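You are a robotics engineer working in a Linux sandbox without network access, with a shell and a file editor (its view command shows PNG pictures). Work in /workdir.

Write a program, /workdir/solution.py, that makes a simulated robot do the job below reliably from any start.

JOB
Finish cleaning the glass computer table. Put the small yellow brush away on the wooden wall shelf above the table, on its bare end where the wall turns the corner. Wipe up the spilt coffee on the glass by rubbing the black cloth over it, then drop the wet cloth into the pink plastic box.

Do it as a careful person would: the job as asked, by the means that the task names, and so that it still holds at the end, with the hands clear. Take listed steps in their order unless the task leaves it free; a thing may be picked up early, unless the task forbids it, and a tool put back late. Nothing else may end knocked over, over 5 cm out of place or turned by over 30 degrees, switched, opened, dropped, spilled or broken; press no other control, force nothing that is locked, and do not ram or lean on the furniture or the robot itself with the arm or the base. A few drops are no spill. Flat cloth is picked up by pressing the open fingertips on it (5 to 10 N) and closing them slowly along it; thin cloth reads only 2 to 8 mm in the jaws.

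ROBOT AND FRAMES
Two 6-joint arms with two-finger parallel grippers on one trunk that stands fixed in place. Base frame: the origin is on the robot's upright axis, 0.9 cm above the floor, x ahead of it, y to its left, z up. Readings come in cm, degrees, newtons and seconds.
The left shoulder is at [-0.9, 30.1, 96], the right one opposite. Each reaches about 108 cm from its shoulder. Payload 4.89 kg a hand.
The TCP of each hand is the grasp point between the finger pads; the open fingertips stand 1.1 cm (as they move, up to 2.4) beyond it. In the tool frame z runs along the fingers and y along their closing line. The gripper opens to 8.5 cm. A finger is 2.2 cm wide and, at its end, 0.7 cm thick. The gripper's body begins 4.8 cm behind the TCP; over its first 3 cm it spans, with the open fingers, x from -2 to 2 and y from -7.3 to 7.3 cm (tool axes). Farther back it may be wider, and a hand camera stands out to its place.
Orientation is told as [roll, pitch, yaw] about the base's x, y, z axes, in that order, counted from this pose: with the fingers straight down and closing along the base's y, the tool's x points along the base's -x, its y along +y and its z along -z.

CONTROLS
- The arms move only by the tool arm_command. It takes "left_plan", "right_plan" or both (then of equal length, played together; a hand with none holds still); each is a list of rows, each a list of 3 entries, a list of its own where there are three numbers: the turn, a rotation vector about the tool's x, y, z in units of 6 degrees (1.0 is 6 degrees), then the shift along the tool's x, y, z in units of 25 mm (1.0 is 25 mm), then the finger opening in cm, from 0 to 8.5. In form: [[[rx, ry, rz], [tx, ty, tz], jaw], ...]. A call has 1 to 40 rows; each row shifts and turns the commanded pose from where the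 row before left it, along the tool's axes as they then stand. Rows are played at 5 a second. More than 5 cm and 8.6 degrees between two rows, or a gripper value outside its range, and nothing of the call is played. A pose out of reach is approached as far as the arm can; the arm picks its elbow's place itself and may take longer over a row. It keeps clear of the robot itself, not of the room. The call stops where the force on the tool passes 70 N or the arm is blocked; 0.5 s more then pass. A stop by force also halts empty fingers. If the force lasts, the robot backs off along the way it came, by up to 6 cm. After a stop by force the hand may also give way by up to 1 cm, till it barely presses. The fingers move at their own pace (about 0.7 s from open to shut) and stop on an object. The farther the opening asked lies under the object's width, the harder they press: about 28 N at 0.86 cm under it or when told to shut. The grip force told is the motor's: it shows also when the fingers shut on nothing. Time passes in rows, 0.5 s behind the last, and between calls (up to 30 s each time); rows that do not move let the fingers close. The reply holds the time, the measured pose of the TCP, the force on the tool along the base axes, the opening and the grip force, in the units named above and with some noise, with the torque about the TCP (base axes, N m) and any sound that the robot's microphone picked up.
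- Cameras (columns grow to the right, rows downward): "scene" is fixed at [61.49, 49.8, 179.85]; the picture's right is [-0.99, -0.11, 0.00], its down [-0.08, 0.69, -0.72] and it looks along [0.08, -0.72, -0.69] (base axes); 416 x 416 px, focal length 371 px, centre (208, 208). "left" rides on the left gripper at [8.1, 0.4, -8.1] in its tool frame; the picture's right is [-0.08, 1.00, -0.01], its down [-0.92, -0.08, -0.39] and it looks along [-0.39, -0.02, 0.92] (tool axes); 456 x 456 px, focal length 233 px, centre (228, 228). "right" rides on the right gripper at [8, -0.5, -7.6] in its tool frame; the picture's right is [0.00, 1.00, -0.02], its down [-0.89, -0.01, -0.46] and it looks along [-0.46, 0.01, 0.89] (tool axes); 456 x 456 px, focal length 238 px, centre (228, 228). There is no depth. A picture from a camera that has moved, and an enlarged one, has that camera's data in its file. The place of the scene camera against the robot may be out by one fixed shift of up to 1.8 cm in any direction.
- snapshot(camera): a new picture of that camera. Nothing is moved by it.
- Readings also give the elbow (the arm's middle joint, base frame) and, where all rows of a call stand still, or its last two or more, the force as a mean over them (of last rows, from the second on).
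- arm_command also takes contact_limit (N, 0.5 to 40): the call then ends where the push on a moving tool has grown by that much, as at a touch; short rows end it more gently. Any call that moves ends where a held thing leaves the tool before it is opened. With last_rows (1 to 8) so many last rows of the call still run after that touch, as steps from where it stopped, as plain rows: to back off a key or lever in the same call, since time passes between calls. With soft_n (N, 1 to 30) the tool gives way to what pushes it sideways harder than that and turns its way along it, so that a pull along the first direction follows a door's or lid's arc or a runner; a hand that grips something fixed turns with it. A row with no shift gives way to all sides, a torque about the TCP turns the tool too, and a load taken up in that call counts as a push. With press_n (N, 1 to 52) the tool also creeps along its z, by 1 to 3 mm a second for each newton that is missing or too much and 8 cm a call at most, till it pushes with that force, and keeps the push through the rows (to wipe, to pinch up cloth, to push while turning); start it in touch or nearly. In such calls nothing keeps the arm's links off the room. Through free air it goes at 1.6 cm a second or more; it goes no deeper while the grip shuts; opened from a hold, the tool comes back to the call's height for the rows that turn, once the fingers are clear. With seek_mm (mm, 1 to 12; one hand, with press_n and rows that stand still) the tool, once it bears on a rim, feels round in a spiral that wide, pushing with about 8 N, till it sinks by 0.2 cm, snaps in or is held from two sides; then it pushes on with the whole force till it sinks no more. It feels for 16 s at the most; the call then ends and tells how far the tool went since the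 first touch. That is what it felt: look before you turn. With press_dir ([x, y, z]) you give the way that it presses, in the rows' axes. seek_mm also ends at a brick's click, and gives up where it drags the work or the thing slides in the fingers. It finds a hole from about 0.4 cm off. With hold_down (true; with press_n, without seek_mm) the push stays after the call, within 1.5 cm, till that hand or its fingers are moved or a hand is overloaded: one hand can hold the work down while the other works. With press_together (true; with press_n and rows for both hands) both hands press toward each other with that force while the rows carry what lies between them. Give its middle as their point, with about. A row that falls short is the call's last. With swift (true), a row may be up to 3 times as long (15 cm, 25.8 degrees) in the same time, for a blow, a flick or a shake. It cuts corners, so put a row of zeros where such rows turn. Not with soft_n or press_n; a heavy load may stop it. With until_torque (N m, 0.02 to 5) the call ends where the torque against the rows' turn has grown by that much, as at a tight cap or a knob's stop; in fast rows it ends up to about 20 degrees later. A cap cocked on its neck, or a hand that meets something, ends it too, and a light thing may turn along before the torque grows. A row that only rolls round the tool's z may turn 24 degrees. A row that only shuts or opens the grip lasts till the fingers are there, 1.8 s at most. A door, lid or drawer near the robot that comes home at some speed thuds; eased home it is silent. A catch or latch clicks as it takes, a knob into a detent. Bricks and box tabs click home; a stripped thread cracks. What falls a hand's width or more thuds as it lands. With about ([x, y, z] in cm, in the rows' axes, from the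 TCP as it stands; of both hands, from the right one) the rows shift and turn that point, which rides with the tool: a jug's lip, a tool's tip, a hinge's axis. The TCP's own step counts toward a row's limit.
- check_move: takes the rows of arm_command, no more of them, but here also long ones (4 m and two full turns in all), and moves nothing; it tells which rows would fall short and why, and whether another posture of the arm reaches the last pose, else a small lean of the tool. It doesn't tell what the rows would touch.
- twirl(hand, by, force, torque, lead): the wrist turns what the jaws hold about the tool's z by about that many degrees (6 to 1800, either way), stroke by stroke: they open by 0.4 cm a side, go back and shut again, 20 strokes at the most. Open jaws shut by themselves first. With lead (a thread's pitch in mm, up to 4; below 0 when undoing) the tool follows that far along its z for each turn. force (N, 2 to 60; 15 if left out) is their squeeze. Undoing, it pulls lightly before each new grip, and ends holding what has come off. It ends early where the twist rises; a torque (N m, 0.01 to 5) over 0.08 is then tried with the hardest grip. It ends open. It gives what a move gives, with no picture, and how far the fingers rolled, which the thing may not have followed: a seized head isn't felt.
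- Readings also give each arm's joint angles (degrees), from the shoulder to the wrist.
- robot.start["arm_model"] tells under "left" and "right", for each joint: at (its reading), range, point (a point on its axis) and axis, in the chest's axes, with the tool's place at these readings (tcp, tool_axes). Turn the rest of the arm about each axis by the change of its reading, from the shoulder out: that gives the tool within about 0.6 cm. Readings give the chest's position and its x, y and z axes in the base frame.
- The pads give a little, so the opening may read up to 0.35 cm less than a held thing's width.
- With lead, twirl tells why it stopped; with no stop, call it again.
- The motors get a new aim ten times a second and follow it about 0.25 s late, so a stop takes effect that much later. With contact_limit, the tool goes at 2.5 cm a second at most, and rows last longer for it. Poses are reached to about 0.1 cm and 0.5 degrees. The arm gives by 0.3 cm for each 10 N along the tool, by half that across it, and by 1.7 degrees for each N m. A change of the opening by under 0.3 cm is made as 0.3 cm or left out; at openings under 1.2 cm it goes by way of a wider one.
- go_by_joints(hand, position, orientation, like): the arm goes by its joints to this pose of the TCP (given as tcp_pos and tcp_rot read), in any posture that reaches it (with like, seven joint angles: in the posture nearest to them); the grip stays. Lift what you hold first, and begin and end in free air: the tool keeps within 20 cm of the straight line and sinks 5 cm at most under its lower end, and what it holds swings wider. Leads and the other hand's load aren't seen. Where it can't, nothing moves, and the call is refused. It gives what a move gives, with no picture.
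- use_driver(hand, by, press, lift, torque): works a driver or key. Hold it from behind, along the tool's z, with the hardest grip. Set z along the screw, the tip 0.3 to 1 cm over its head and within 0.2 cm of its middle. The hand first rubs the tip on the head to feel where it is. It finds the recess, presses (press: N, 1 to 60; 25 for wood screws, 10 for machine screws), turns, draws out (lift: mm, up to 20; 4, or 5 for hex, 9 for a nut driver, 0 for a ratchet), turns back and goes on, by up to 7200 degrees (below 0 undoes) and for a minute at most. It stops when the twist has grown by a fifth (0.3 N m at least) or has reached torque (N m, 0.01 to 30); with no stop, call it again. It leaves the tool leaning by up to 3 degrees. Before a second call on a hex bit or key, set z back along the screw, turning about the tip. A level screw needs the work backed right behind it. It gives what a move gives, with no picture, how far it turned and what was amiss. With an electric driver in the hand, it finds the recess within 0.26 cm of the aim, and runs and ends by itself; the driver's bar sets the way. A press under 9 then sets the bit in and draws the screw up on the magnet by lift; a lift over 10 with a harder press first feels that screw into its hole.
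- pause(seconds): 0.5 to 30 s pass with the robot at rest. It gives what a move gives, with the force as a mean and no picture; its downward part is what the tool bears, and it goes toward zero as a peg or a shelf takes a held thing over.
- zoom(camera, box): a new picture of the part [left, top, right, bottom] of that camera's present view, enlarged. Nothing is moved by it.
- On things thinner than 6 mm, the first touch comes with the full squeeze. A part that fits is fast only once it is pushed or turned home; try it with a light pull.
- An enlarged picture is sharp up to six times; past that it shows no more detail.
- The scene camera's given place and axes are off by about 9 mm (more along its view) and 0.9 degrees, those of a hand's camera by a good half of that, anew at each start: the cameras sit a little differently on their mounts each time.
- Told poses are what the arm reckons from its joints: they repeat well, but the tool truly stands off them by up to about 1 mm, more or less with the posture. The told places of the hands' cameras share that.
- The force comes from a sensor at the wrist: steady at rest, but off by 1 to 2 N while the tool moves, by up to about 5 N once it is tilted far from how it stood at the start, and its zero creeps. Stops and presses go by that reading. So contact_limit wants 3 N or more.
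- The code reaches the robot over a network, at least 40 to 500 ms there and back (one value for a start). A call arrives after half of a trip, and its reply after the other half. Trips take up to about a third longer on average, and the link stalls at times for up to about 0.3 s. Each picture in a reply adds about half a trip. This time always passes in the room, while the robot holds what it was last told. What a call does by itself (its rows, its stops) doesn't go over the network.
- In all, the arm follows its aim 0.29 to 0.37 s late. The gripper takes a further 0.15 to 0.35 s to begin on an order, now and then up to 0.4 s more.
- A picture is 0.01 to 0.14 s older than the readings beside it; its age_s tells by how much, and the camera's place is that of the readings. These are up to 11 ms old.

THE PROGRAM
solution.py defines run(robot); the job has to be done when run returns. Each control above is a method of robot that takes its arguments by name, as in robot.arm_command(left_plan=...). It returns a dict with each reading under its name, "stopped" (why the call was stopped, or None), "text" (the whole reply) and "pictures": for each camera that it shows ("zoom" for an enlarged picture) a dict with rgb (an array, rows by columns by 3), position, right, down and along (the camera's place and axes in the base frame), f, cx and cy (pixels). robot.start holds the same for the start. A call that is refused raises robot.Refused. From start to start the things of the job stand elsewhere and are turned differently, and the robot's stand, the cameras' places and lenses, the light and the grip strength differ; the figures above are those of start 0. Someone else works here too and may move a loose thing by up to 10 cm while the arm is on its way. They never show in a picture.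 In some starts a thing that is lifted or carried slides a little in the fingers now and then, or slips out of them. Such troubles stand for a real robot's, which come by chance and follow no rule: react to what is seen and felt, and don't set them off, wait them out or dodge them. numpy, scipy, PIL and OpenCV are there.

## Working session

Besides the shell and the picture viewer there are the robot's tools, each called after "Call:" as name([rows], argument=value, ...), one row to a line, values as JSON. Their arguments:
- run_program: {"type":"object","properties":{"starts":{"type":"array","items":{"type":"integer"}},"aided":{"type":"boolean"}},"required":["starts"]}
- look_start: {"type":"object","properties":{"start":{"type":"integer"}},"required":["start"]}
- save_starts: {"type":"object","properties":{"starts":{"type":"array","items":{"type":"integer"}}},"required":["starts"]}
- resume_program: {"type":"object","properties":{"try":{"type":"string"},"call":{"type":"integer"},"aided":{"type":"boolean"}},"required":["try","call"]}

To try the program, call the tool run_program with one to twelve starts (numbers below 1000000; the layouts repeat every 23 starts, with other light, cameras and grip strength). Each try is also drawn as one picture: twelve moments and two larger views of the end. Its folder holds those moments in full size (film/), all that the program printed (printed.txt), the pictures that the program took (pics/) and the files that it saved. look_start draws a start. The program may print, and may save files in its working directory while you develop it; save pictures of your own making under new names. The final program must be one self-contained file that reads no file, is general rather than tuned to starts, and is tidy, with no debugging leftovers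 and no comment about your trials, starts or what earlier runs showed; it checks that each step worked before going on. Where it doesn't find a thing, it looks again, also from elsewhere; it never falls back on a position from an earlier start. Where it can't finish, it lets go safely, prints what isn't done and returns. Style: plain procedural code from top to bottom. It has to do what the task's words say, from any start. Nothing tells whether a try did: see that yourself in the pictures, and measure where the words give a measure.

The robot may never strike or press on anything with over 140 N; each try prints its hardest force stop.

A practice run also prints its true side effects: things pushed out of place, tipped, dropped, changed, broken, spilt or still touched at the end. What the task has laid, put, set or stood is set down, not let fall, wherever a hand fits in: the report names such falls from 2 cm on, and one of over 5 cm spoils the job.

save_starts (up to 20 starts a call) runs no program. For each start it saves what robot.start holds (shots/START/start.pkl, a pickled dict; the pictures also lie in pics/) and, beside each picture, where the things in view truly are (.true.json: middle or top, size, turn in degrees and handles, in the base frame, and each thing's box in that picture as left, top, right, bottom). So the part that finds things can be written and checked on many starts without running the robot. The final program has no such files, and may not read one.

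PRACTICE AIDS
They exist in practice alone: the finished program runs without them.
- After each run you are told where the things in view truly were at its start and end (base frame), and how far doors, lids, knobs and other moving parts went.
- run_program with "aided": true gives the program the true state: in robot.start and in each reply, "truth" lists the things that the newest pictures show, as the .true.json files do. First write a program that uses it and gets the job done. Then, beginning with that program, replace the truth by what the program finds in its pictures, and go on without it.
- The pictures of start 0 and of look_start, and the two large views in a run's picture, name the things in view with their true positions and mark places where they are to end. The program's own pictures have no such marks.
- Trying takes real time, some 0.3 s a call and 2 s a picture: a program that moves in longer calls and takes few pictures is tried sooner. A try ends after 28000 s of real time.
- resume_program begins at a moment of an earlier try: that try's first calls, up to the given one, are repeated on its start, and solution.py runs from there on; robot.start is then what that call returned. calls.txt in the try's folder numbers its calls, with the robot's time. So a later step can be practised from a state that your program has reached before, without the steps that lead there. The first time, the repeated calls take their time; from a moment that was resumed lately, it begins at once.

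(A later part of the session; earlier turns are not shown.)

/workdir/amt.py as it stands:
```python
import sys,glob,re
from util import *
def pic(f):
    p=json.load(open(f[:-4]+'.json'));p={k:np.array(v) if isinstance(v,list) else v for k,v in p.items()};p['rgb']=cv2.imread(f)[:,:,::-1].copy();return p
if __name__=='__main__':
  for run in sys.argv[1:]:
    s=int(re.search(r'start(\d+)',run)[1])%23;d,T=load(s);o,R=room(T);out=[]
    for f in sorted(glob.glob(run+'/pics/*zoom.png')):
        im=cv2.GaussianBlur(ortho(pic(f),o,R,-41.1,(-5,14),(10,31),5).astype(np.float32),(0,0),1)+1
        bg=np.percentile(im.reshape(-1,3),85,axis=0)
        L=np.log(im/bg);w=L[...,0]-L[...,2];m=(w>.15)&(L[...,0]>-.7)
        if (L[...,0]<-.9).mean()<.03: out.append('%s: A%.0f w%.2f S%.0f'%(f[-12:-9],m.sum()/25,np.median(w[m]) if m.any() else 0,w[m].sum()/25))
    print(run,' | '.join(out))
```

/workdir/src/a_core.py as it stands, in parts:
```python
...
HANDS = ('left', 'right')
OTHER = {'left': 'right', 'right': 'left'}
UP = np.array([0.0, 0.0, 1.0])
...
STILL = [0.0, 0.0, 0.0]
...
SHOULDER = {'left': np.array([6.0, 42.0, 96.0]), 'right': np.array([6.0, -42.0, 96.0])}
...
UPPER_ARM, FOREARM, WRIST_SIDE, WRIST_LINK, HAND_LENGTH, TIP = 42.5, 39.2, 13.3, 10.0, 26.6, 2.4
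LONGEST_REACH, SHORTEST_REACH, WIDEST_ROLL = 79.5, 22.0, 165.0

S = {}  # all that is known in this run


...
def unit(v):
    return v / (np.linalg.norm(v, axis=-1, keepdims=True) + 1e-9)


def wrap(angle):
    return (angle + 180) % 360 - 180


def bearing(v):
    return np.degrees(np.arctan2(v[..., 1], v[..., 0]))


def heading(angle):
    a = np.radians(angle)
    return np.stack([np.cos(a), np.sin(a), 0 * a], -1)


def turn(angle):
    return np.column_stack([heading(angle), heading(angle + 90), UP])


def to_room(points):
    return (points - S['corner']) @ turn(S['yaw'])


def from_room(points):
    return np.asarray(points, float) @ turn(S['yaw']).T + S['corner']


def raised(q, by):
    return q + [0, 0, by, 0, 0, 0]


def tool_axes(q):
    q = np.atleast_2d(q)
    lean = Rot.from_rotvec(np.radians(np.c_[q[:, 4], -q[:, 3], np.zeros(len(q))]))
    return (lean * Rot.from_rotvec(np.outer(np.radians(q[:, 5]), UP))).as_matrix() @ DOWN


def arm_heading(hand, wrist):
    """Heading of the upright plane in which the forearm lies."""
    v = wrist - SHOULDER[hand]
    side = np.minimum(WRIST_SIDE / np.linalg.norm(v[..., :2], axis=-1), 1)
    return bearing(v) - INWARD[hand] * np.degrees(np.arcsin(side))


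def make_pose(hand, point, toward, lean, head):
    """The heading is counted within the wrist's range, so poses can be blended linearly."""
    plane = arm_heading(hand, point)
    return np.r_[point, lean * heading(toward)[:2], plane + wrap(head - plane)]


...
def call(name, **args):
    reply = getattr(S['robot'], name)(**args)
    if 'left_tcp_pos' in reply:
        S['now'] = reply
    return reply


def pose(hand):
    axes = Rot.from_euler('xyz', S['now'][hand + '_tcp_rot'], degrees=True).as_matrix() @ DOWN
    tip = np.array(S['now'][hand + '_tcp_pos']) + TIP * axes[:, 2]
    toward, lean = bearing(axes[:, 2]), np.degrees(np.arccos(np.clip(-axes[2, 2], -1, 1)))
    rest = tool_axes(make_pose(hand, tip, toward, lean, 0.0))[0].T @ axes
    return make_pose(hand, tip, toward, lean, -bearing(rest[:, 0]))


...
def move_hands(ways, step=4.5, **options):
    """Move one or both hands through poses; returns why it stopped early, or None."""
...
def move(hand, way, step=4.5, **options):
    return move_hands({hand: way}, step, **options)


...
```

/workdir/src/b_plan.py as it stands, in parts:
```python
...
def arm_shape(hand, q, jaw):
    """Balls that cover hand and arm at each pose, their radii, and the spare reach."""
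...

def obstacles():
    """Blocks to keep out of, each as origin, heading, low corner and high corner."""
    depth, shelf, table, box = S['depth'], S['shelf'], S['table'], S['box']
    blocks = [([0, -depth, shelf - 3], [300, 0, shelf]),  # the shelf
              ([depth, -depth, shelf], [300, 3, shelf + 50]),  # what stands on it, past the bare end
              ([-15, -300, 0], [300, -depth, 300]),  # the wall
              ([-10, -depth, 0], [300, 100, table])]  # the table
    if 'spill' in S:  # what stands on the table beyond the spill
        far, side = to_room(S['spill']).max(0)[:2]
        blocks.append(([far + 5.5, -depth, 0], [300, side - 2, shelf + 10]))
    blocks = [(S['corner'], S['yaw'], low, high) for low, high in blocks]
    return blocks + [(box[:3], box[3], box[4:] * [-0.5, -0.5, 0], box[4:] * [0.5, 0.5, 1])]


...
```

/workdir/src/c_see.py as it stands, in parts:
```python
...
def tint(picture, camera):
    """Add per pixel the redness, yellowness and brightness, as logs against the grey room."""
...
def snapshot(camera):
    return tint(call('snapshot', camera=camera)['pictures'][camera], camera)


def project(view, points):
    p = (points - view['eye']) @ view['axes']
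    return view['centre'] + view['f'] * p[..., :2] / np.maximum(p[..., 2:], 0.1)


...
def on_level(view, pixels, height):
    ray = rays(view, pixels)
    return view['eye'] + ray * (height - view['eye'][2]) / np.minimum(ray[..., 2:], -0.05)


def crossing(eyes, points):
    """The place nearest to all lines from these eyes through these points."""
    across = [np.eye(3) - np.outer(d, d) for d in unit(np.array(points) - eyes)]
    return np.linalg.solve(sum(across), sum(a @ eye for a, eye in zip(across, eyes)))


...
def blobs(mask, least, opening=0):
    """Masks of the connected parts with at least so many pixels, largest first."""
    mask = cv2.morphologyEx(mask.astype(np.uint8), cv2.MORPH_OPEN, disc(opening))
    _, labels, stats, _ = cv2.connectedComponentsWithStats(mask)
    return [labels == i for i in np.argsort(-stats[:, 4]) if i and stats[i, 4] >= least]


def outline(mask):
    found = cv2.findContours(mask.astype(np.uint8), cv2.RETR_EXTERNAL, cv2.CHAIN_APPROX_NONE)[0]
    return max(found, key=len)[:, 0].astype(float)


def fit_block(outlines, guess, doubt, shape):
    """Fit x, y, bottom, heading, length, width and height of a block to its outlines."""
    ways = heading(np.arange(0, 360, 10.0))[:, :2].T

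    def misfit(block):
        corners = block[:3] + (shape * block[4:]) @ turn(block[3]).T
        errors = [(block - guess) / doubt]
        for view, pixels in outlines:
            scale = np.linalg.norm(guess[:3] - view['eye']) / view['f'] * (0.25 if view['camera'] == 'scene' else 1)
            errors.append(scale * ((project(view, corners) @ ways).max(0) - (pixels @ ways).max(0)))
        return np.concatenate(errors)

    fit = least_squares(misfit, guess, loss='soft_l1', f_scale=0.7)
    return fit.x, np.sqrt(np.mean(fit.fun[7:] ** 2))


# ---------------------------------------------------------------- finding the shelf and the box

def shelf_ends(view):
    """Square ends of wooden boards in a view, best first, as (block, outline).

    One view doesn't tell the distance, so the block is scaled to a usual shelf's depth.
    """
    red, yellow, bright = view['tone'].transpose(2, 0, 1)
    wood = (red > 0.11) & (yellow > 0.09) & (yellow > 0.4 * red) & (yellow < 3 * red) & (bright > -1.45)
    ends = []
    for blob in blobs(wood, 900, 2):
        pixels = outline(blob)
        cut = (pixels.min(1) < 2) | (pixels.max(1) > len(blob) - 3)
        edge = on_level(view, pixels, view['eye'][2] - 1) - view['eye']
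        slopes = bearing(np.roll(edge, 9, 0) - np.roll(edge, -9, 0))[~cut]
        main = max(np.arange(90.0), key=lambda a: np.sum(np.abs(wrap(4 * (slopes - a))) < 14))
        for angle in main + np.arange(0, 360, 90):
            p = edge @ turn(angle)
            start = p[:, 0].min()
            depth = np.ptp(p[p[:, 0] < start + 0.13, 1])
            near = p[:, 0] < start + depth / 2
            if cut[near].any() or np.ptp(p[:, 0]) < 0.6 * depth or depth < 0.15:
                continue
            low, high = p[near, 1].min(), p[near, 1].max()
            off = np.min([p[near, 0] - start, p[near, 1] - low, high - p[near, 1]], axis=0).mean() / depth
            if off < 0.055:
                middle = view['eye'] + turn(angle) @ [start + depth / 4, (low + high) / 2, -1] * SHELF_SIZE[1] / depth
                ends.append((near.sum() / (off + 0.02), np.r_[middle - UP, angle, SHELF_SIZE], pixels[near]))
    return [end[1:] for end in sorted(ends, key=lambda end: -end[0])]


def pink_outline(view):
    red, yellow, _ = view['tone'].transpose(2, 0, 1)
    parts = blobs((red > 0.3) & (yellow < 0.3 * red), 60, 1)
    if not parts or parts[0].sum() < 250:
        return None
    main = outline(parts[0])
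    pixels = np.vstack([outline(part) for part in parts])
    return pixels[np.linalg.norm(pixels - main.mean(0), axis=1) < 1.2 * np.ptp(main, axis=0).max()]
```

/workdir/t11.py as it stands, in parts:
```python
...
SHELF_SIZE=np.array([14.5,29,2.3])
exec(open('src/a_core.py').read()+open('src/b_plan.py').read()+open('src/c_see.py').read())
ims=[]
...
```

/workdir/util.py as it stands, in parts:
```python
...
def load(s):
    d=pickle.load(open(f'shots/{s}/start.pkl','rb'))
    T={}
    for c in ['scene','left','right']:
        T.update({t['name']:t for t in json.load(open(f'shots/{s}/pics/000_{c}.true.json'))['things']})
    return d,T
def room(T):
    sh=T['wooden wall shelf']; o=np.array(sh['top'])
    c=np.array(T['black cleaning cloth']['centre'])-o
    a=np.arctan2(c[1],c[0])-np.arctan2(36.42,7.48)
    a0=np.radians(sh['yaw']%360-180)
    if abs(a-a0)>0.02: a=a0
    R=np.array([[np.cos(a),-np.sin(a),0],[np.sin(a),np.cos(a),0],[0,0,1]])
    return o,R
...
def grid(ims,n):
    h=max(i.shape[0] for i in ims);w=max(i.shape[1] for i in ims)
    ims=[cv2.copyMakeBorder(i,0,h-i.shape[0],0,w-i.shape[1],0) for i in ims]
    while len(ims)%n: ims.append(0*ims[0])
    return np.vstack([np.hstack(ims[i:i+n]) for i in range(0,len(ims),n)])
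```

View /workdir/pics/m.png

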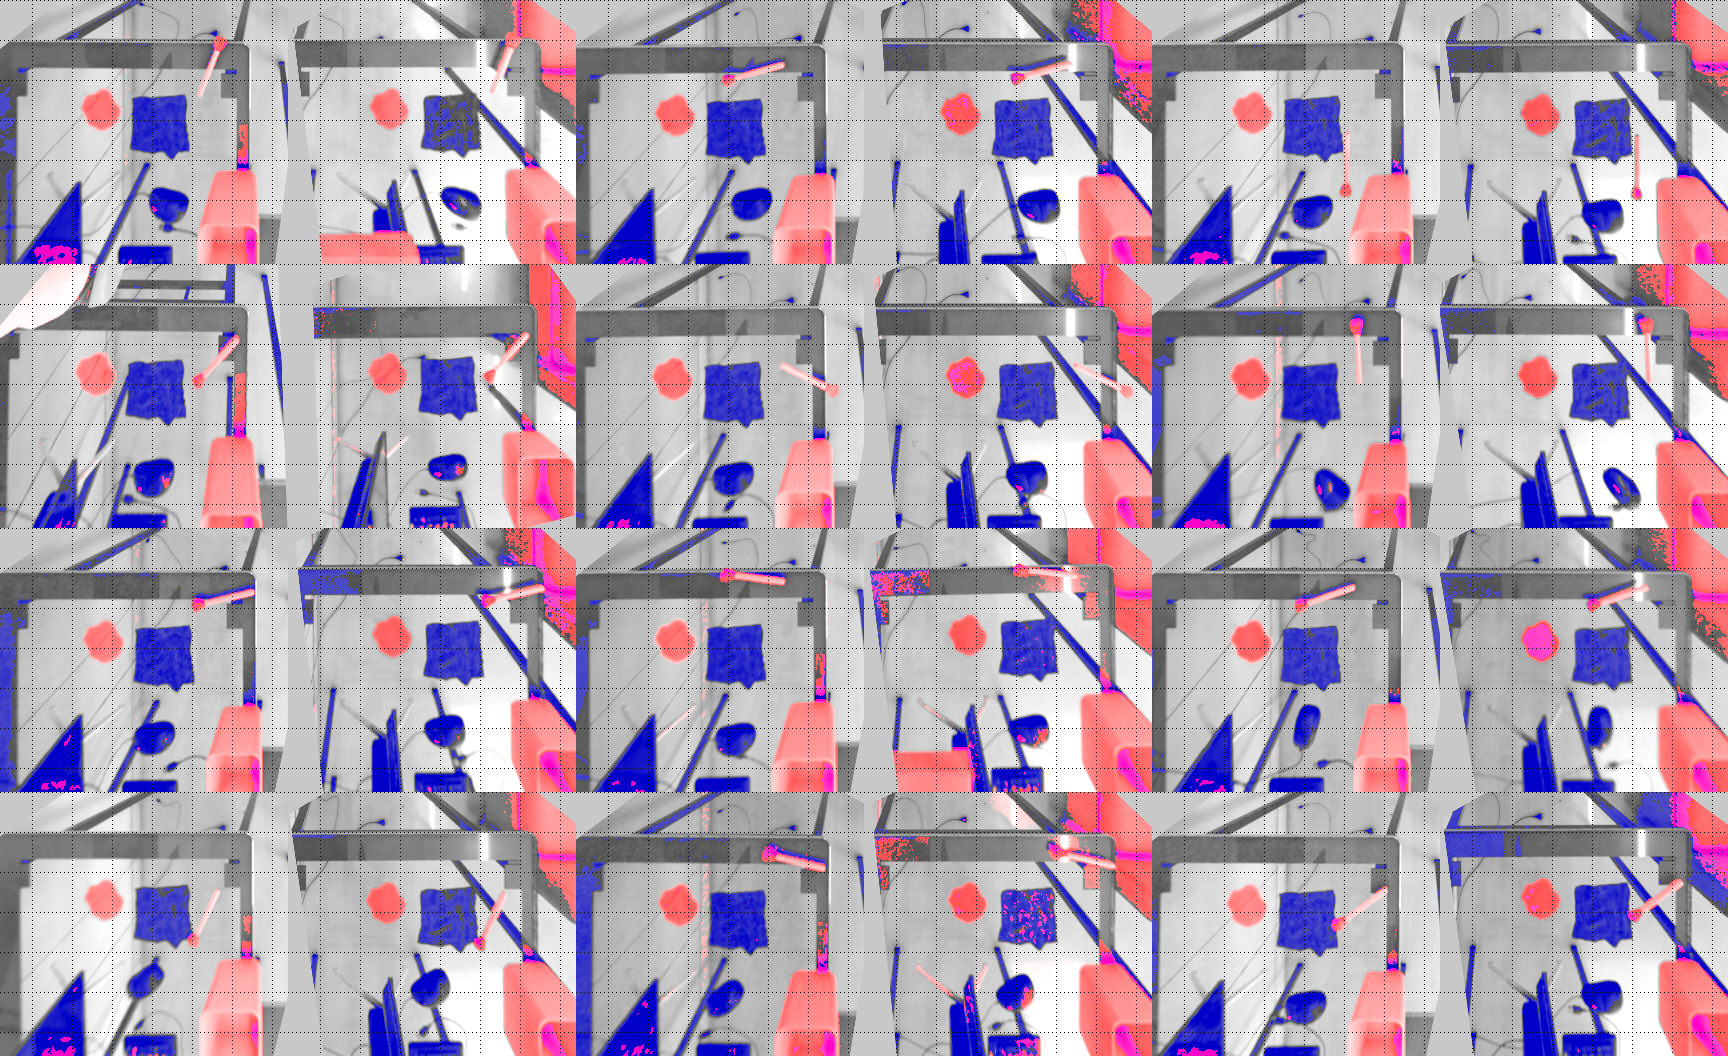

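```bash
cd /workdir/src; python3 - <<'E'
s=open('a_core.py').read()
s=s.replace('''S = {}  # all that is known in this run
''','''# Usual sizes of the things; the fits start from them.
SHELF_SIZE = np.array([14.5, 29.0, 2.3])  # the last piece of the board
BOX_SIZE = np.array([19.0, 12.0, 11.0])
CUBE = np.array(list(itertools.product((-0.5, 0.5), (-0.5, 0.5), (0.0, 1.0))))
TUB = CUBE * np.where(CUBE[:, 2:] > 0, 1.0, [0.88, 0.82, 1.0])
LOAD_RADIUS = 9.0
CELL = 0.25  # of the top views of the table

S = {}  # all that is known in this run
''')
open('a_core.py','w').write(s)

s=open('b_plan.py').read()
s=s[:s.index('def obstacles')]+'''def distances(points):
    """Distances of points from the furniture, the box and the table top, in this order."""
    depth, shelf, box = S['depth'], S['shelf'], S['box']
    blocks = [([0, -depth, shelf - 2.5], [300, 0, shelf]),  # the shelf
              ([depth, -depth, shelf], [300, 3, shelf + 50]),  # what stands on it past the bare end
              ([-15, -300, 0], [300, -depth, 300])]  # the wall
    if 'spill' in S:
        far, side = to_room(S['spill']).max(0)[:2]
        blocks.append(([far + 5.5, -depth, S['table'] + 5], [300, side - 3, shelf + 10]))  # the monitor behind it
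        blocks.append(([far + 8, -depth, 0], [300, box[5] * -0.5 + to_room(box[:3])[1], S['table'] + 0.5]))
    p = to_room(points)
    furniture = np.min([np.linalg.norm(np.maximum(np.maximum(low - p, p - high), 0), axis=-1)
                        for low, high in blocks[:4]], axis=0)
    p = np.abs((points - box[:3]) @ turn(box[3])) - box[4:] * [0.5, 0.5, 1]
    wall = np.linalg.norm(np.maximum(p[..., :2], 0), axis=-1) - np.minimum(p[..., :2].max(-1), 0)
    return furniture, np.hypot(wall, np.maximum(p[..., 2], 0)), points[..., 2] - S['table']


def margins(hand, q, jaw):
    """Spare reach, and the gap to the nearest obstacle, for an array of poses."""
    balls, radii, spare = arm_shape(hand, q.reshape(-1, 6), jaw)
    furniture, box, table = distances(balls)
    table = table + 1.5  # its height is known best
    table[:, :4] = np.inf  # the fingertips may touch the table and the shelf
    furniture[:, :4][balls[:, :4, 2] > S['shelf']] = np.inf
    gap = np.min([furniture, box, table], axis=0)
    other = pose(OTHER[hand])
    for back in (4, 14, 26):
        gap = np.minimum(gap, np.linalg.norm(balls - other[:3] + back * tool_axes(other)[0, :, 2], axis=-1) - 8)
    return spare.reshape(q.shape[:-1]), (gap - radii).min(1).reshape(q.shape[:-1])


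def strain(hand, options, jaw):
    """A cost for each option, which is a list of poses; infinite if out of reach or not clear."""
    options = np.array(options)
    spare, gap = (m.min(1) for m in margins(hand, options, jaw))
    lean = np.linalg.norm(options[..., 3:5], axis=-1).max(1)
    roll = np.abs(options[:, 0, 5] - arm_heading(hand, options[:, 0, :3]))
    cost = (lean / 20) ** 2 + roll / 90 + 0.5 * np.maximum(5 - gap, 0) ** 2 + 0.4 * np.maximum(1.5 - spare, 0) ** 2
    return np.where((spare < 0) | (gap < 1.0) | (roll > WIDEST_ROLL), np.inf, cost)


def cheapest(options, costs):
    best = int(np.argmin(costs))
    return (options[best] if np.isfinite(costs[best]) else None), costs[best]


def route(hand, start, goal, loaded):
    """The best way between two poses: straight, or across, up or down, and across again."""
    ways = [np.linspace(start, goal, 4)]
    for x, y, share in itertools.product(range(-20, 31, 10), range(-5, 46, 10), (0, 0.5, 1)):
        via = np.r_[from_room([x, y, 0]), start[3:] + share * (goal - start)[3:]]
        for first, second in ((start, goal), (start, start), (goal, goal)):
            ways.append([start, raised(via, first[2]), raised(via, second[2]), goal])
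    ways = np.array(ways)
    q = np.linspace(ways[:, :3], ways[:, 1:], 10, axis=2)
    spare, gap = margins(hand, q, S['jaw'][hand])
    risk = 1 + np.maximum(6 - gap, 0) ** 2
    if loaded:  # keep the load clear, and over the table
        risk += 0.5 * np.maximum(LOAD_RADIUS + 2 - np.min(distances(q[..., :3]), axis=0), 0) ** 2
        p = to_room(q[..., :3])
        risk += 0.3 * np.maximum(S['edge'] + 15 - p[..., 0], 0)
        risk += 0.3 * np.maximum(p[..., 1] + 12 - to_room(S['box'][:3])[1], 0)
    legs = np.diff(ways, axis=1)
    lengths = np.maximum(np.linalg.norm(legs[..., :3], axis=-1), np.linalg.norm(legs[..., 3:], axis=-1) / 2)
    cost = (risk.mean(2) * lengths).sum(1)
    for margin, least in ((gap, 1.5), (spare, -1.0)):
        cost[margin.min((1, 2)) < min(least, margin[0, 0, 0] - 0.2, margin[0, -1, -1] - 0.2)] = np.inf
    way = cheapest(ways, cost)[0]
    return None if way is None else list(way[1:])


def travel(hand, goal, loaded=False, first=(), then=()):
    """Go to a pose by a clear way, with optional fixed steps before and after; True if it got there."""
    way = route(hand, first[-1] if first else pose(hand), goal, loaded)
    if way is None:
        return False
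    way = [*first, *way, *then]
    return not move(hand, way) and np.linalg.norm(pose(hand)[:3] - way[-1][:3]) < 1.5


def standoff(q, back):
    """The pose a little above another and drawn back along the fingers."""
    return raised(q, 4) - np.r_[back * tool_axes(q)[0, :, 2], STILL]


def touch(hand, q, force):
    """Sink slowly through a pose, at most 3 cm past it; True if something was met."""
    return bool(move(hand, [raised(q, -3)], step=0.3, contact_limit=force))


def gaze(hand, reach, height, target):
    """A pose with the wrist so far out and so high that shows the target beside the fingers."""
    wrist = SHOULDER[hand] * [1, 1, 0] + reach + UP * height
    v = target - wrist
    lean = np.clip(np.degrees(np.arctan2(np.hypot(v[0], v[1]), -v[2])) - 10, 0, 40)
    q = make_pose(hand, wrist, bearing(v), lean, bearing(v))
    return q + np.r_[HAND_LENGTH * tool_axes(q)[0, :, 2], STILL]


def go_home(hand):
    q = pose(hand)
    if np.linalg.norm(q - S['home'][hand]) > 2:
        travel(hand, S['home'][hand], first=[standoff(q, 6)] if q[2] < S['table'] + 8 else ())


'''
s=s.replace("""        blocks.append(([far + 8, -depth, 0], [300, box[5] * -0.5 + to_room(box[:3])[1], S['table'] + 0.5]))\n""","").replace("blocks[:4]","blocks")
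open('b_plan.py','w').write(s)

s=open('c_see.py').read()
s=s.replace('''def project(view''','''def close_up(camera, points):
    """An enlarged picture that takes in these points."""
    whole = snapshot(camera)
    pixels, full = project(whole, points), len(whole['tone'])
    low, high = pixels.min(0), pixels.max(0)
    size = int(np.clip((high - low).max(), full / 6, full))
    u, v = np.clip((low + high - size) / 2, 0, full - size).astype(int).tolist()
    return tint(call('zoom', camera=camera, box=[u, v, u + size, v + size])['pictures']['zoom'], camera)


def project(view''')
s=s.replace('''def shelf_ends(view):''','''def wood(view):
    red, yellow, bright = view['tone'].transpose(2, 0, 1)
    return blobs((red > 0.11) & (yellow > 0.07) & (yellow > 0.3 * red) & (yellow < 3 * red) & (bright > -1.45), 900, 2)


def shelf_ends(view):''')
s=s.replace('''    red, yellow, bright = view['tone'].transpose(2, 0, 1)
    wood = (red > 0.11) & (yellow > 0.09) & (yellow > 0.4 * red) & (yellow < 3 * red) & (bright > -1.45)
    ends = []
    for blob in blobs(wood, 900, 2):''','''    ends = []
    for blob in wood(view):''')
open('c_see.py','w').write(s)
E
cat > x_survey.py <<'E'
def run(robot):
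    S.update(robot=robot, now=robot.start, grey={}, jaw={'left': 8.5, 'right': 8.5}, lens={})
    V = {c: tint(p, c) for c, p in robot.start['pictures'].items()}
    for h in HANDS:
        q = pose(h); S['lens'][h] = (V[h]['eye'] - q[:3]) @ tool_axes(q)[0]
    w = on_level(V['scene'], outline(wood(V['scene'])[0]), 115)
    w = w[np.linalg.norm(w[:, :2], axis=1).argmin()]
    b = on_level(V['scene'], pink_outline(V['scene']).mean(0), 80)
    W={}
    for h in HANDS:
        v=(pose(h)[:3]-SHOULDER[h])*[1,1,0]
        W[h]=[gaze(h,unit(v)*min(np.linalg.norm(v),42),168,w+10*unit(w*[1,1,0]) if h=='right' else (w+b)/2)]
    print(move_hands(W), [pose(h).round() for h in HANDS])
    for h in HANDS: snapshot(h)
    T={t['name']:t for t in robot.start['truth']}
    import pickle;pickle.dump((T,{h:pose(h) for h in HANDS},S['lens']),open('info.pkl','wb'))
E
cat a_core.py b_plan.py c_see.py x_survey.py > ../solution.py
```

```text
(no output)
```

Call:
run_program(starts=[69,70,72,74,76,78,83,86,87,97], aided=true)

```text
start 69: the program ran to its end; ended at 4 s after 3 calls; force stops 0; side effects: none; picture: runs/012_start69/film.png
truly, at the start (base frame, cm): small yellow brush middle [65.7, 4.8, 74.7], turned 152.0 degrees; wooden wall shelf top [65.7, -44.1, 115.2], turned 173.0 degrees; black cleaning cloth middle [77.5, -8.9, 74.1], its own corners [[84.9, -2.2, 74.3], [70.4, -1.8, 74.2], [69.6, -15.0, 74.3], [82.7, -17.2, 74.1]], 100% lying open; pink plastic box middle [100.0, 7.5, 79.7], turned -97.0 degrees
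truly, at the end (base frame, cm): small yellow brush middle [65.7, 4.8, 74.7], turned 152.0 degrees; wooden wall shelf top [65.7, -44.1, 115.2], turned 173.0 degrees; black cleaning cloth middle [77.5, -8.9, 74.1], its own corners [[84.9, -2.2, 74.3], [70.4, -1.8, 74.2], [69.6, -15.0, 74.3], [82.7, -17.2, 74.1]], 100% lying open; pink plastic box middle [100.0, 7.5, 79.7], turned -97.0 degrees
None [array([ 44.,   6., 144.,  21., -12., -29.]), array([ 45., -30., 142.,  13.,  -5., -20.])]

start 70: the program ran to its end; ended at 2 s after 3 calls; force stops 0; side effects: none; picture: runs/012_start70/film.png
truly, at the start (base frame, cm): small yellow brush middle [64.6, 18.5, 75.4], turned -60.0 degrees; wooden wall shelf top [75.6, -32.8, 115.9], turned -175.0 degrees; black cleaning cloth middle [79.8, 4.1, 74.9], its own corners [[85.8, 12.1, 75.0], [71.5, 9.6, 74.9], [73.4, -3.6, 75.1], [86.7, -3.0, 74.9]], 100% lying open; pink plastic box middle [98.6, 24.7, 79.9], turned -85.0 degrees
truly, at the end (base frame, cm): small yellow brush middle [64.6, 18.5, 75.4], turned -60.0 degrees; wooden wall shelf top [75.6, -32.8, 115.9], turned -175.0 degrees; black cleaning cloth middle [79.8, 4.1, 74.9], its own corners [[85.8, 12.1, 75.0], [71.5, 9.6, 74.9], [73.4, -3.6, 75.1], [86.7, -3.0, 74.9]], 100% lying open; pink plastic box middle [98.6, 24.7, 79.9], turned -85.0 degrees
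None [array([ 45.,  11., 143.,  20.,  -7., -20.]), array([ 45., -17., 143.,  19., -10., -27.])]

start 72: the program ran to its end; ended at 2 s after 3 calls; force stops 0; side effects: none; picture: runs/012_start72/film.png
truly, at the start (base frame, cm): small yellow brush middle [63.7, 17.8, 75.8], turned 15.0 degrees; wooden wall shelf top [72.3, -36.8, 116.2], turned -177.0 degrees; black cleaning cloth middle [77.7, 0.0, 75.2], its own corners [[83.9, 7.9, 75.4], [69.5, 5.7, 75.2], [71.0, -7.4, 75.4], [84.3, -7.3, 75.2]], 100% lying open; pink plastic box middle [97.0, 20.1, 80.3], turned -87.0 degrees
truly, at the end (base frame, cm): small yellow brush middle [63.7, 17.8, 75.8], turned 15.0 degrees; wooden wall shelf top [72.3, -36.8, 116.2], turned -177.0 degrees; black cleaning cloth middle [77.7, 0.0, 75.2], its own corners [[83.9, 7.9, 75.4], [69.5, 5.7, 75.2], [71.0, -7.4, 75.4], [84.3, -7.3, 75.2]], 100% lying open; pink plastic box middle [97.0, 20.1, 80.3], turned -87.0 degrees
None [array([ 45.,   9., 143.,  19.,  -7., -20.]), array([ 42., -22., 143.,  19.,  -6., -18.])]

start 74: the program ran to its end; ended at 5 s after 3 calls; force stops 0; side effects: none; picture: runs/012_start74/film.png
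truly, at the start (base frame, cm): small yellow brush middle [57.8, -51.2, 75.9], turned -93.0 degrees; wooden wall shelf top [17.5, -84.3, 116.4], turned 128.0 degrees; black cleaning cloth middle [50.7, -67.7, 75.3], its own corners [[60.7, -68.3, 75.5], [50.8, -57.7, 75.4], [40.8, -66.5, 75.5], [48.6, -77.4, 75.3]], 100% lying open; pink plastic box middle [78.2, -72.1, 80.8], turned -142.0 degrees
truly, at the end (base frame, cm): small yellow brush middle [57.8, -51.2, 75.9], turned -93.0 degrees; wooden wall shelf top [17.5, -84.3, 116.4], turned 128.0 degrees; black cleaning cloth middle [50.7, -67.7, 75.3], its own corners [[60.7, -68.3, 75.5], [50.8, -57.7, 75.4], [40.8, -66.5, 75.5], [48.6, -77.4, 75.3]], 100% lying open; pink plastic box middle [78.2, -72.1, 80.8], turned -142.0 degrees
None [array([ 34.,  -8., 147.,   9., -38., -77.]), array([  28.,  -55.,  143.,   -7.,  -19., -110.])]

start 76: the program ran to its end; ended at 3 s after 3 calls; force stops 0; side effects: none; picture: runs/012_start76/film.png
truly, at the start (base frame, cm): small yellow brush middle [79.9, 3.9, 76.0], turned 57.0 degrees; wooden wall shelf top [71.2, -49.0, 116.5], turned 174.0 degrees; black cleaning cloth middle [82.4, -13.5, 75.4], its own corners [[89.7, -6.7, 75.6], [75.2, -6.5, 75.4], [74.6, -19.8, 75.6], [87.8, -21.8, 75.4]], 100% lying open; pink plastic box middle [104.6, 3.3, 80.7], turned -96.0 degrees
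truly, at the end (base frame, cm): small yellow brush middle [79.9, 3.9, 76.0], turned 57.0 degrees; wooden wall shelf top [71.2, -49.0, 116.5], turned 174.0 degrees; black cleaning cloth middle [82.4, -13.5, 75.4], its own corners [[89.7, -6.7, 75.6], [75.2, -6.5, 75.4], [74.6, -19.8, 75.6], [87.8, -21.8, 75.4]], 100% lying open; pink plastic box middle [104.6, 3.3, 80.7], turned -96.0 degrees
None [array([ 46.,   6., 144.,  23., -15., -32.]), array([ 43., -27., 144.,  22., -14., -33.])]

start 78: the program ran to its end; ended at 2 s after 3 calls; force stops 0; side effects: none; picture: runs/012_start78/film.png
truly, at the start (base frame, cm): small yellow brush middle [82.4, 13.5, 75.9], turned 174.0 degrees; wooden wall shelf top [74.3, -39.9, 116.4], turned -179.0 degrees; black cleaning cloth middle [80.9, -3.3, 75.4], its own corners [[87.4, 4.3, 75.5], [72.9, 2.7, 75.4], [74.0, -10.5, 75.6], [87.3, -10.8, 75.4]], 100% lying open; pink plastic box middle [100.9, 16.1, 80.5], turned -89.0 degrees
truly, at the end (base frame, cm): small yellow brush middle [82.4, 13.5, 75.9], turned 174.0 degrees; wooden wall shelf top [74.3, -39.9, 116.4], turned -179.0 degrees; black cleaning cloth middle [80.9, -3.3, 75.4], its own corners [[87.4, 4.3, 75.5], [72.9, 2.7, 75.4], [74.0, -10.5, 75.6], [87.3, -10.8, 75.4]], 100% lying open; pink plastic box middle [100.9, 16.1, 80.5], turned -89.0 degrees
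None [array([ 46.,  10., 144.,  22., -11., -25.]), array([ 43., -25., 144.,  23.,  -8., -18.])]

start 83: the program ran to its end; ended at 3 s after 3 calls; force stops 0; side effects: none; picture: runs/012_start83/film.png
truly, at the start (base frame, cm): small yellow brush middle [67.0, 1.3, 75.5], turned -81.0 degrees; wooden wall shelf top [70.3, -51.6, 116.0], turned 176.0 degrees; black cleaning cloth middle [80.4, -15.9, 74.9], its own corners [[87.6, -8.9, 75.1], [73.0, -9.1, 75.0], [72.8, -22.4, 75.1], [86.1, -24.0, 74.9]], 100% lying open; pink plastic box middle [102.1, 1.5, 80.0], turned -94.0 degrees
truly, at the end (base frame, cm): small yellow brush middle [67.0, 1.3, 75.5], turned -81.0 degrees; wooden wall shelf top [70.3, -51.6, 116.0], turned 176.0 degrees; black cleaning cloth middle [80.4, -15.9, 74.9], its own corners [[87.6, -8.9, 75.1], [73.0, -9.1, 75.0], [72.8, -22.4, 75.1], [86.1, -24.0, 74.9]], 100% lying open; pink plastic box middle [102.1, 1.5, 80.0], turned -94.0 degrees
None [array([ 45.,   4., 144.,  23., -15., -34.]), array([ 46., -33., 143.,  17., -11., -35.])]

start 86: the program ran to its end; ended at 2 s after 3 calls; force stops 0; side effects: none; picture: runs/012_start86/film.png
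truly, at the start (base frame, cm): small yellow brush middle [70.6, 13.4, 76.4], turned -67.0 degrees; wooden wall shelf top [81.2, -27.4, 116.8], turned -176.0 degrees; black cleaning cloth middle [86.3, 9.4, 75.8], its own corners [[92.4, 17.3, 76.0], [78.1, 15.1, 75.8], [79.7, 1.9, 76.0], [93.0, 2.1, 75.8]], 100% lying open; pink plastic box middle [105.5, 29.6, 81.0], turned -86.0 degrees
truly, at the end (base frame, cm): small yellow brush middle [70.6, 13.4, 76.4], turned -67.0 degrees; wooden wall shelf top [81.2, -27.4, 116.8], turned -176.0 degrees; black cleaning cloth middle [86.3, 9.4, 75.8], its own corners [[92.4, 17.3, 76.0], [78.1, 15.1, 75.8], [79.7, 1.9, 76.0], [93.0, 2.1, 75.8]], 100% lying open; pink plastic box middle [105.5, 29.6, 81.0], turned -86.0 degrees
None [array([ 45.,  16., 144.,  25.,  -6., -13.]), array([ 47., -15., 144.,  24.,  -4.,  -9.])]

start 87: the program ran to its end; ended at 2 s after 3 calls; force stops 0; side effects: none; picture: runs/012_start87/film.png
truly, at the start (base frame, cm): small yellow brush middle [76.5, 19.4, 76.2], turned -19.0 degrees; wooden wall shelf top [75.4, -28.6, 116.7], turned -173.0 degrees; black cleaning cloth middle [78.6, 8.4, 75.6], its own corners [[84.4, 16.6, 75.6], [70.1, 13.7, 75.6], [72.4, 0.6, 75.8], [85.7, 1.5, 75.6]], 100% lying open; pink plastic box middle [96.7, 29.6, 81.2], turned -83.0 degrees
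truly, at the end (base frame, cm): small yellow brush middle [76.5, 19.4, 76.2], turned -19.0 degrees; wooden wall shelf top [75.4, -28.6, 116.7], turned -173.0 degrees; black cleaning cloth middle [78.6, 8.4, 75.6], its own corners [[84.4, 16.6, 75.6], [70.1, 13.7, 75.6], [72.4, 0.6, 75.8], [85.7, 1.5, 75.6]], 100% lying open; pink plastic box middle [96.7, 29.6, 81.2], turned -83.0 degrees
None [array([ 45.,  15., 143.,  22.,  -5., -13.]), array([ 46., -17., 143.,  22.,  -3.,  -7.])]

start 97: the program ran to its end; ended at 5 s after 3 calls; force stops 0; side effects: none; picture: runs/012_start97/film.png
truly, at the start (base frame, cm): small yellow brush middle [57.8, -51.2, 75.9], turned -93.0 degrees; wooden wall shelf top [17.5, -84.3, 116.4], turned 128.0 degrees; black cleaning cloth middle [50.7, -67.7, 75.3], its own corners [[60.7, -68.3, 75.5], [50.8, -57.7, 75.4], [40.8, -66.5, 75.5], [48.6, -77.4, 75.3]], 100% lying open; pink plastic box middle [78.2, -72.1, 80.8], turned -142.0 degrees
truly, at the end (base frame, cm): small yellow brush middle [57.8, -51.2, 75.9], turned -93.0 degrees; wooden wall shelf top [17.5, -84.3, 116.4], turned 128.0 degrees; black cleaning cloth middle [50.7, -67.7, 75.3], its own corners [[60.7, -68.3, 75.5], [50.8, -57.7, 75.4], [40.8, -66.5, 75.5], [48.6, -77.4, 75.3]], 100% lying open; pink plastic box middle [78.2, -72.1, 80.8], turned -142.0 degrees
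None [array([ 33.,  -9., 147.,   7., -38., -79.]), array([  26.,  -49.,  145.,  -10.,  -29., -110.])]
```

```bash
cd /workdir; cat > t12.py <<'E'
from amt import *
np.set_printoptions(precision=1,suppress=True,linewidth=170)
exec(open('src/a_core.py').read()+open('src/b_plan.py').read()+open('src/c_see.py').read())
ims=[]
for r in sorted(glob.glob('runs/012_*')):
    T,P,lens=pickle.load(open(r+'/info.pkl','rb'));o,R=room(T);S.clear();S['grey']={};yaw=bearing(R[:,0])
    V=[];E=[]
    for h in ('right','left','scene'):
        tint(pic(r+f'/pics/000_{h}.png'),h);p=pic(sorted(glob.glob(r+f'/pics/*{h}.png'))[-1]);v=tint(p,h);V.append(v)
        e=shelf_ends(v);im=p['rgb'][:,:,::-1].copy()
        for i,(b,px) in enumerate(e): im[px[:,1].astype(int),px[:,0].astype(int)]=(0,255,0) if i==0 else (0,0,255)
        e=[x for x in e if np.linalg.norm(x[0][:3]-o)<20 and abs(wrap(x[0][3]-yaw))<10]
        if e: E.append((v,e[0][1],e[0][0]))
        px=pink_outline(v)
        if px is not None: im[px[:,1].astype(int),px[:,0].astype(int)]=(255,255,0)
        if h!='scene': ims.append(im[60:400])
    b,res=fit_block([e[:2] for e in E],E[0][2],np.array([30,30,30,10,3,1,1]),CUBE)
    c=b[:3]+turn(b[3])@(b[4:]*[-.5,.5,1])
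    O=[(v,pink_outline(v)) for v in V if pink_outline(v) is not None]
    m=crossing([v['eye'] for v,_ in O],[on_level(v,px.mean(0),0) for v,px in O])
    bb,res2=fit_block(O,np.r_[m-5*UP,b[3],BOX_SIZE],np.array([30,30,30,30,1,.7,.7]),TUB);t=T['pink plastic box']
    print(r[-2:],len(E),(c-o)@R-[-15.5,14,0],'%.1f'%wrap(b[3]-yaw),b[4:],'%.2f'%res,'box',len(O),(bb[:3]-[*t['centre'][:2],t['foot_top_z'][0]])@R,'%.1f'%wrap(bb[3]-yaw),bb[4:]-np.array(t['size'])[[1,0,2]],'%.2f'%res2)
cv2.imwrite('pics/m.png',cv2.resize(grid(ims,4),None,fx=.85,fy=.85))
E
python3 t12.py
```

```text
69 3 [ 1.7 -1.6 -3. ] -0.1 [14.  29.6  0. ] 0.70 box 3 [ 1.8  0.3 -1.6] 1.9 [-0.8 -1.2 -0.3] 0.70
70 3 [ 0.8 -1.2 -1.5] -0.2 [13.8 28.3  0.8] 0.46 box 3 [-1.1 -0.3  1.3] -0.4 [-1.4 -1.4  0.2] 0.55
72 3 [ 0.5 -0.7 -1.2] 0.4 [13.7 28.3  0.9] 0.41 box 3 [ 0.1  1.1 -0.2] 0.9 [-0.3 -0.9 -0.3] 0.55
74 3 [ 0.3 -1.4 -0.8] 0.6 [14.3 28.8  0.8] 0.18 box 3 [ 1.1 -0.9 -1.6] -4.3 [ 0.1 -2.  -1.1] 2.43
76 3 [ 0.4 -1.2 -1.2] -0.3 [14.1 27.9  0.9] 0.44 box 3 [-0.8 -0.4  0.5] 0.6 [-0.9 -1.3 -0.6] 0.51
78 3 [ 1.8 -1.  -1.9] -0.3 [14.  28.6  1.1] 0.42 box 3 [ 1.1  0.8 -0.1] 2.1 [-0.7 -1.  -0.2] 0.47
83 3 [ 1.4 -2.1 -2.5] -0.3 [14.2 29.   1.1] 0.36 box 3 [ 0.7  0.1 -1.4] 1.2 [-0.8 -1.1  0.3] 0.84
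86 3 [ 2.4 -1.5 -1.3] -1.3 [13.1 28.5  1.6] 0.60 box 3 [ 3.1  0.6 -2.9] 0.7 [ 0.  -1.3  0.1] 0.71
87 3 [ 0.1 -0.9  0.2] -0.6 [13.9 26.9  1.1] 0.57 box 3 [ 1.   0.3 -1. ] 0.6 [-0.5 -1.6 -0.4] 0.47
97 3 [ 0.8 -1.5 -0.6] 1.5 [14.1 29.2  0.7] 0.35 box 2 [ 0.6 -0.3  0.6] 0.3 [-0.8 -0.6 -0.2] 0.27
```

View /workdir/pics/m.png

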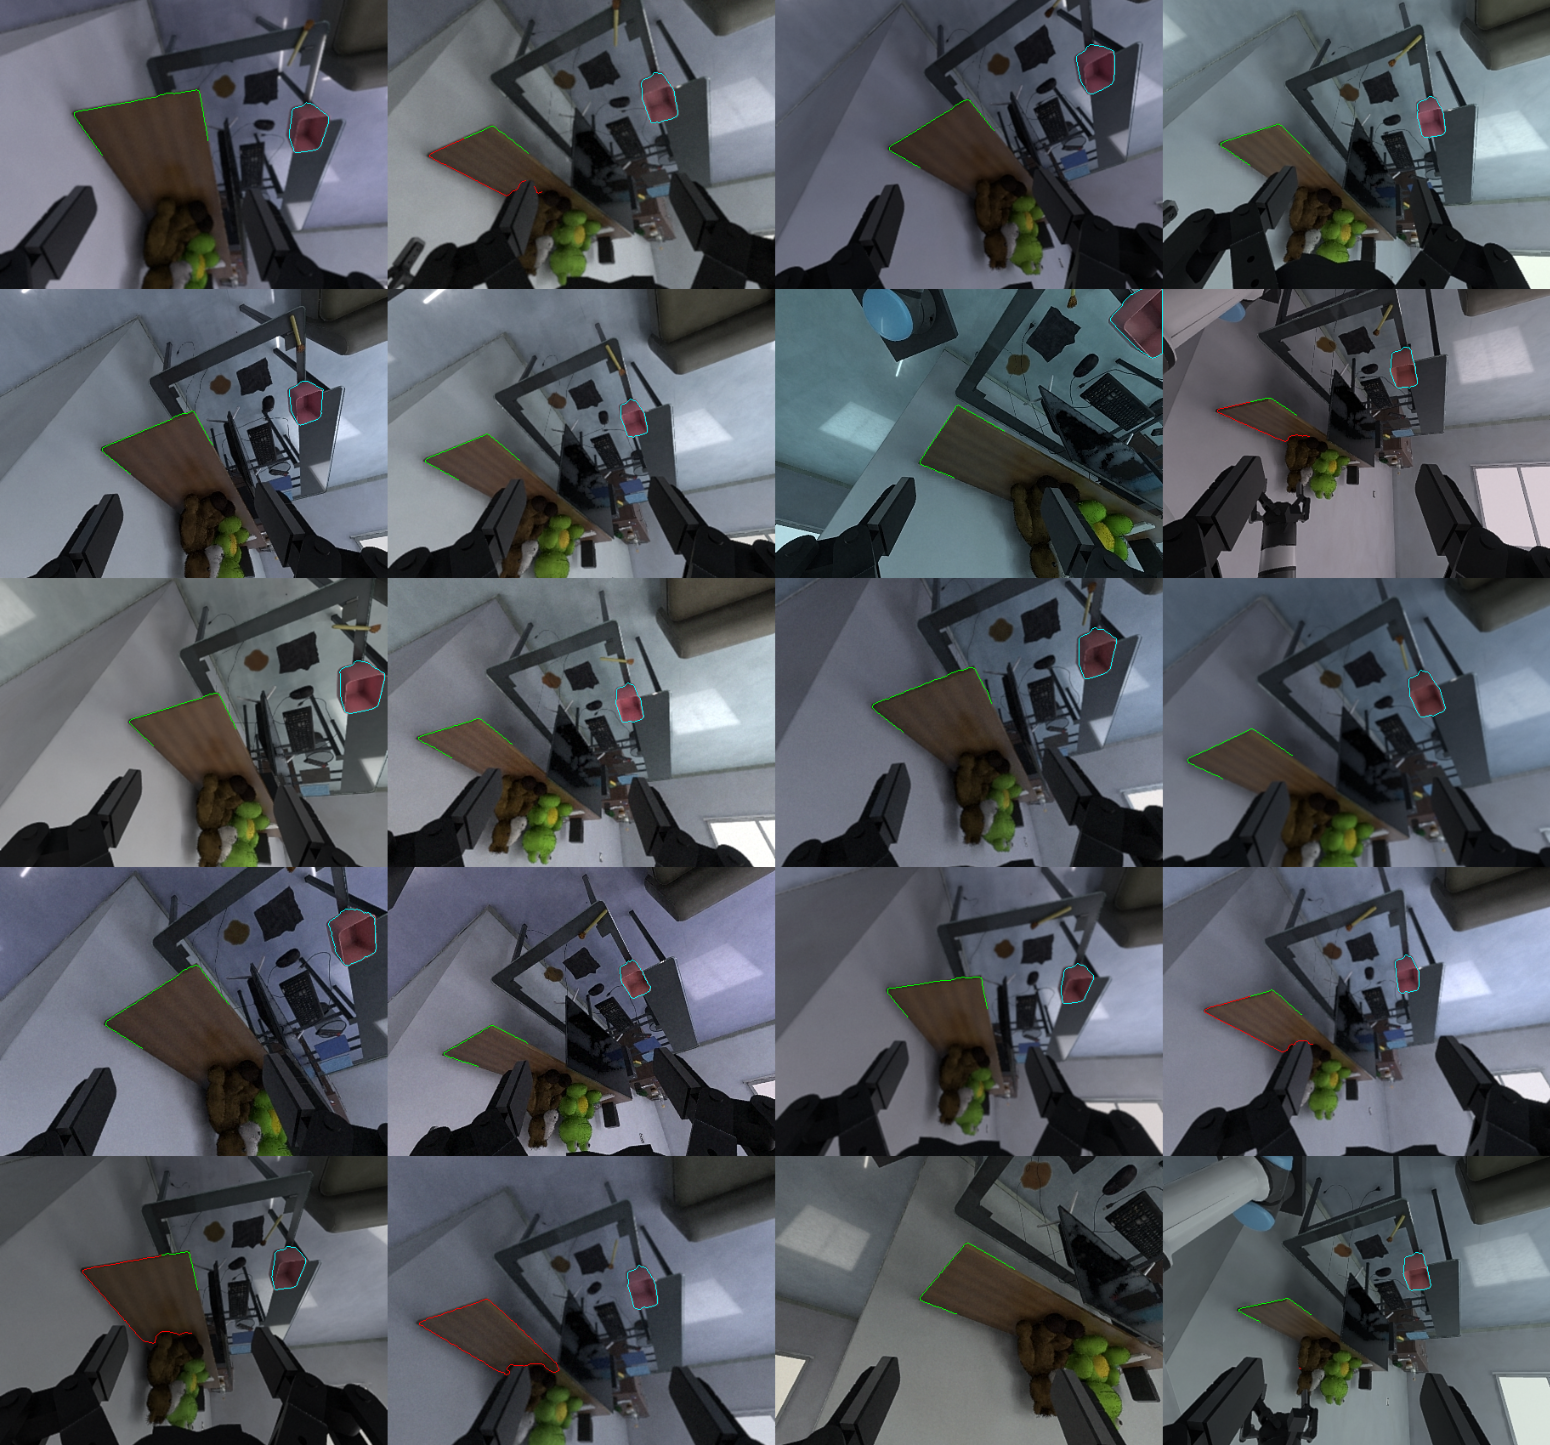

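```bash
cd /workdir; python3 - <<'E'
s=open('src/c_see.py').read()
a=s.index('def fit_block');b=s.index('# ---------------------------------------------------------------- finding the shelf')
s=s[:a]+'''def fit_block(outlines, guess, doubt, shape):
    """Fit x, y, bottom, heading, length, width and height of a block to its outlines.

    Each outline may be shifted a little as a whole, as the cameras' data are not exact.
    Also gives how far the outlines' shapes are off, in cm.
    """
    ways = heading(np.arange(0, 360, 10.0))[:, :2].T

    def misfit(block):
        corners = block[:3] + (shape * block[4:]) @ turn(block[3]).T
        shapes, shifts = [], []
        for view, pixels in outlines:
            scale = (guess[:3] - view['eye']) @ view['axes'][:, 2] / view['f']
            error = scale * ((project(view, corners) @ ways).max(0) - (pixels @ ways).max(0))
            shift = 2 * ways @ error / len(error)
            shapes.append(error - shift @ ways)
            shifts.append(shift * (0.5 if view['camera'] == 'scene' else 1.6))
        return np.concatenate(shapes + shifts + [(block - guess) / doubt])

    fit = least_squares(misfit, guess, loss='soft_l1')
    return fit.x, np.sqrt(np.mean(fit.fun[:ways.shape[1] * len(outlines)] ** 2))


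'''+s[b:]
s=s.replace('''    return pixels[np.linalg.norm(pixels - main.mean(0), axis=1) < 1.2 * np.ptp(main, axis=0).max()]
''','''    pixels = pixels[np.linalg.norm(pixels - main.mean(0), axis=1) < 1.2 * np.ptp(main, axis=0).max()]
    return pixels if 1 < pixels.min() and pixels.max() < len(red) - 2 else None
''')
open('src/c_see.py','w').write(s)
s=open('src/a_core.py').read()
s=s.replace("[14.5, 29.0, 2.3]","[14.0, 28.0, 1.5]").replace("TUB = CUBE * np.where(CUBE[:, 2:] > 0, 1.0, [0.88, 0.82, 1.0])","TUB = np.vstack([CUBE * cut * np.where(CUBE[:, 2:] > 0, 1, [0.9, 0.85, 1]) for cut in ([1, 0.8, 1], [0.87, 1, 1])])")
open('src/a_core.py','w').write(s)
s=open('t12.py').read()
s=s.replace("[30,30,30,10,3,1,1]","[30,30,30,10,3,.7,.3]").replace("    O=[","""    g=b.copy();g[2]=o[2]-b[6];b2,_=fit_block([e[:2] for e in E],g,np.array([30,30,.05,10,3,.7,.05]),CUBE);print((b2[:3]+turn(b2[3])@(b2[4:]*[-.5,.5,1])-o)@R,b2[5].round(1),end=' ')
    O=[""")
open('t12.py','w').write(s)
E
python3 t12.py
```

```text
[-15.3  12.5  -0. ] 27.4 69 3 [ 0.5 -1.7 -0.6] -0.6 [12.8 27.7  1.1] 0.23 box 3 [ 2.   0.3 -1.6] 1.4 [-0.  -0.6 -0.4] 0.34
[-15.5  13.2  -0. ] 27.3 70 3 [ 0.3 -1.1 -0.7] -0.1 [13.4 27.6  1.2] 0.26 box 3 [ 0.2 -0.   0.2] 0.7 [ 0.  -0.5 -0.3] 0.29
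[-15.4  13.8  -0. ] 27.4 72 3 [ 0.3 -0.5 -0.5] 0.0 [13.  27.7  1.1] 0.26 box 3 [ 0.8  1.3 -0.9] -0.2 [ 0.3 -0.4 -0.2] 0.30
[-15.2  13.   -0. ] 27.8 74 3 [ 0.3 -1.1 -0.1] -0.4 [14.  27.9  1.3] 0.22 box 2 [ 2.3 -0.6 -2.1] 1.7 [ 0.3 -0.   0.2] 0.30
[-15.1  12.7  -0. ] 27.3 76 3 [ 0.8 -1.9 -1.5] -0.1 [13.9 27.9  1.3] 0.30 box 3 [ 1.  -0.  -0.9] 1.5 [ 0.5 -0.2 -0.7] 0.29
[-14.4  13.6  -0. ] 27.4 78 3 [ 1.6 -1.1 -1.3] -0.2 [14.  27.9  1.3] 0.30 box 3 [ 1.2  0.8 -0.2] 1.9 [-0.1 -0.3 -0.2] 0.31
[-14.9  12.4  -0. ] 27.8 83 3 [ 0.8 -2.1 -1.7] 0.8 [14.3 28.2  1.3] 0.24 box 3 [ 2.2  0.2 -3.1] 1.0 [ 0.6 -0.1 -0.4] 0.29
[-14.4  12.8  -0. ] 27.5 86 3 [ 1.4 -1.4 -0.7] -0.6 [13.  27.7  1.3] 0.41 box 3 [ 2.2  0.4 -2.1] 0.5 [ 0.1 -0.7 -0.1] 0.34
[-14.9  12.8  -0. ] 27.2 87 3 [ 0.8 -1.3 -0.3] -0.2 [13.7 27.5  1.4] 0.33 box 3 [ 2.2  0.6 -2.1] 1.0 [ 0.4 -0.5 -0.3] 0.36
[-15.1  12.9  -0. ] 28.0 97 3 [-0.  -0.4  1. ] 1.5 [13.4 27.8  1. ] 0.26 box 2 [ 1.  -0.3  0.1] 1.9 [-0.3 -0.2  0.1] 0.23
```

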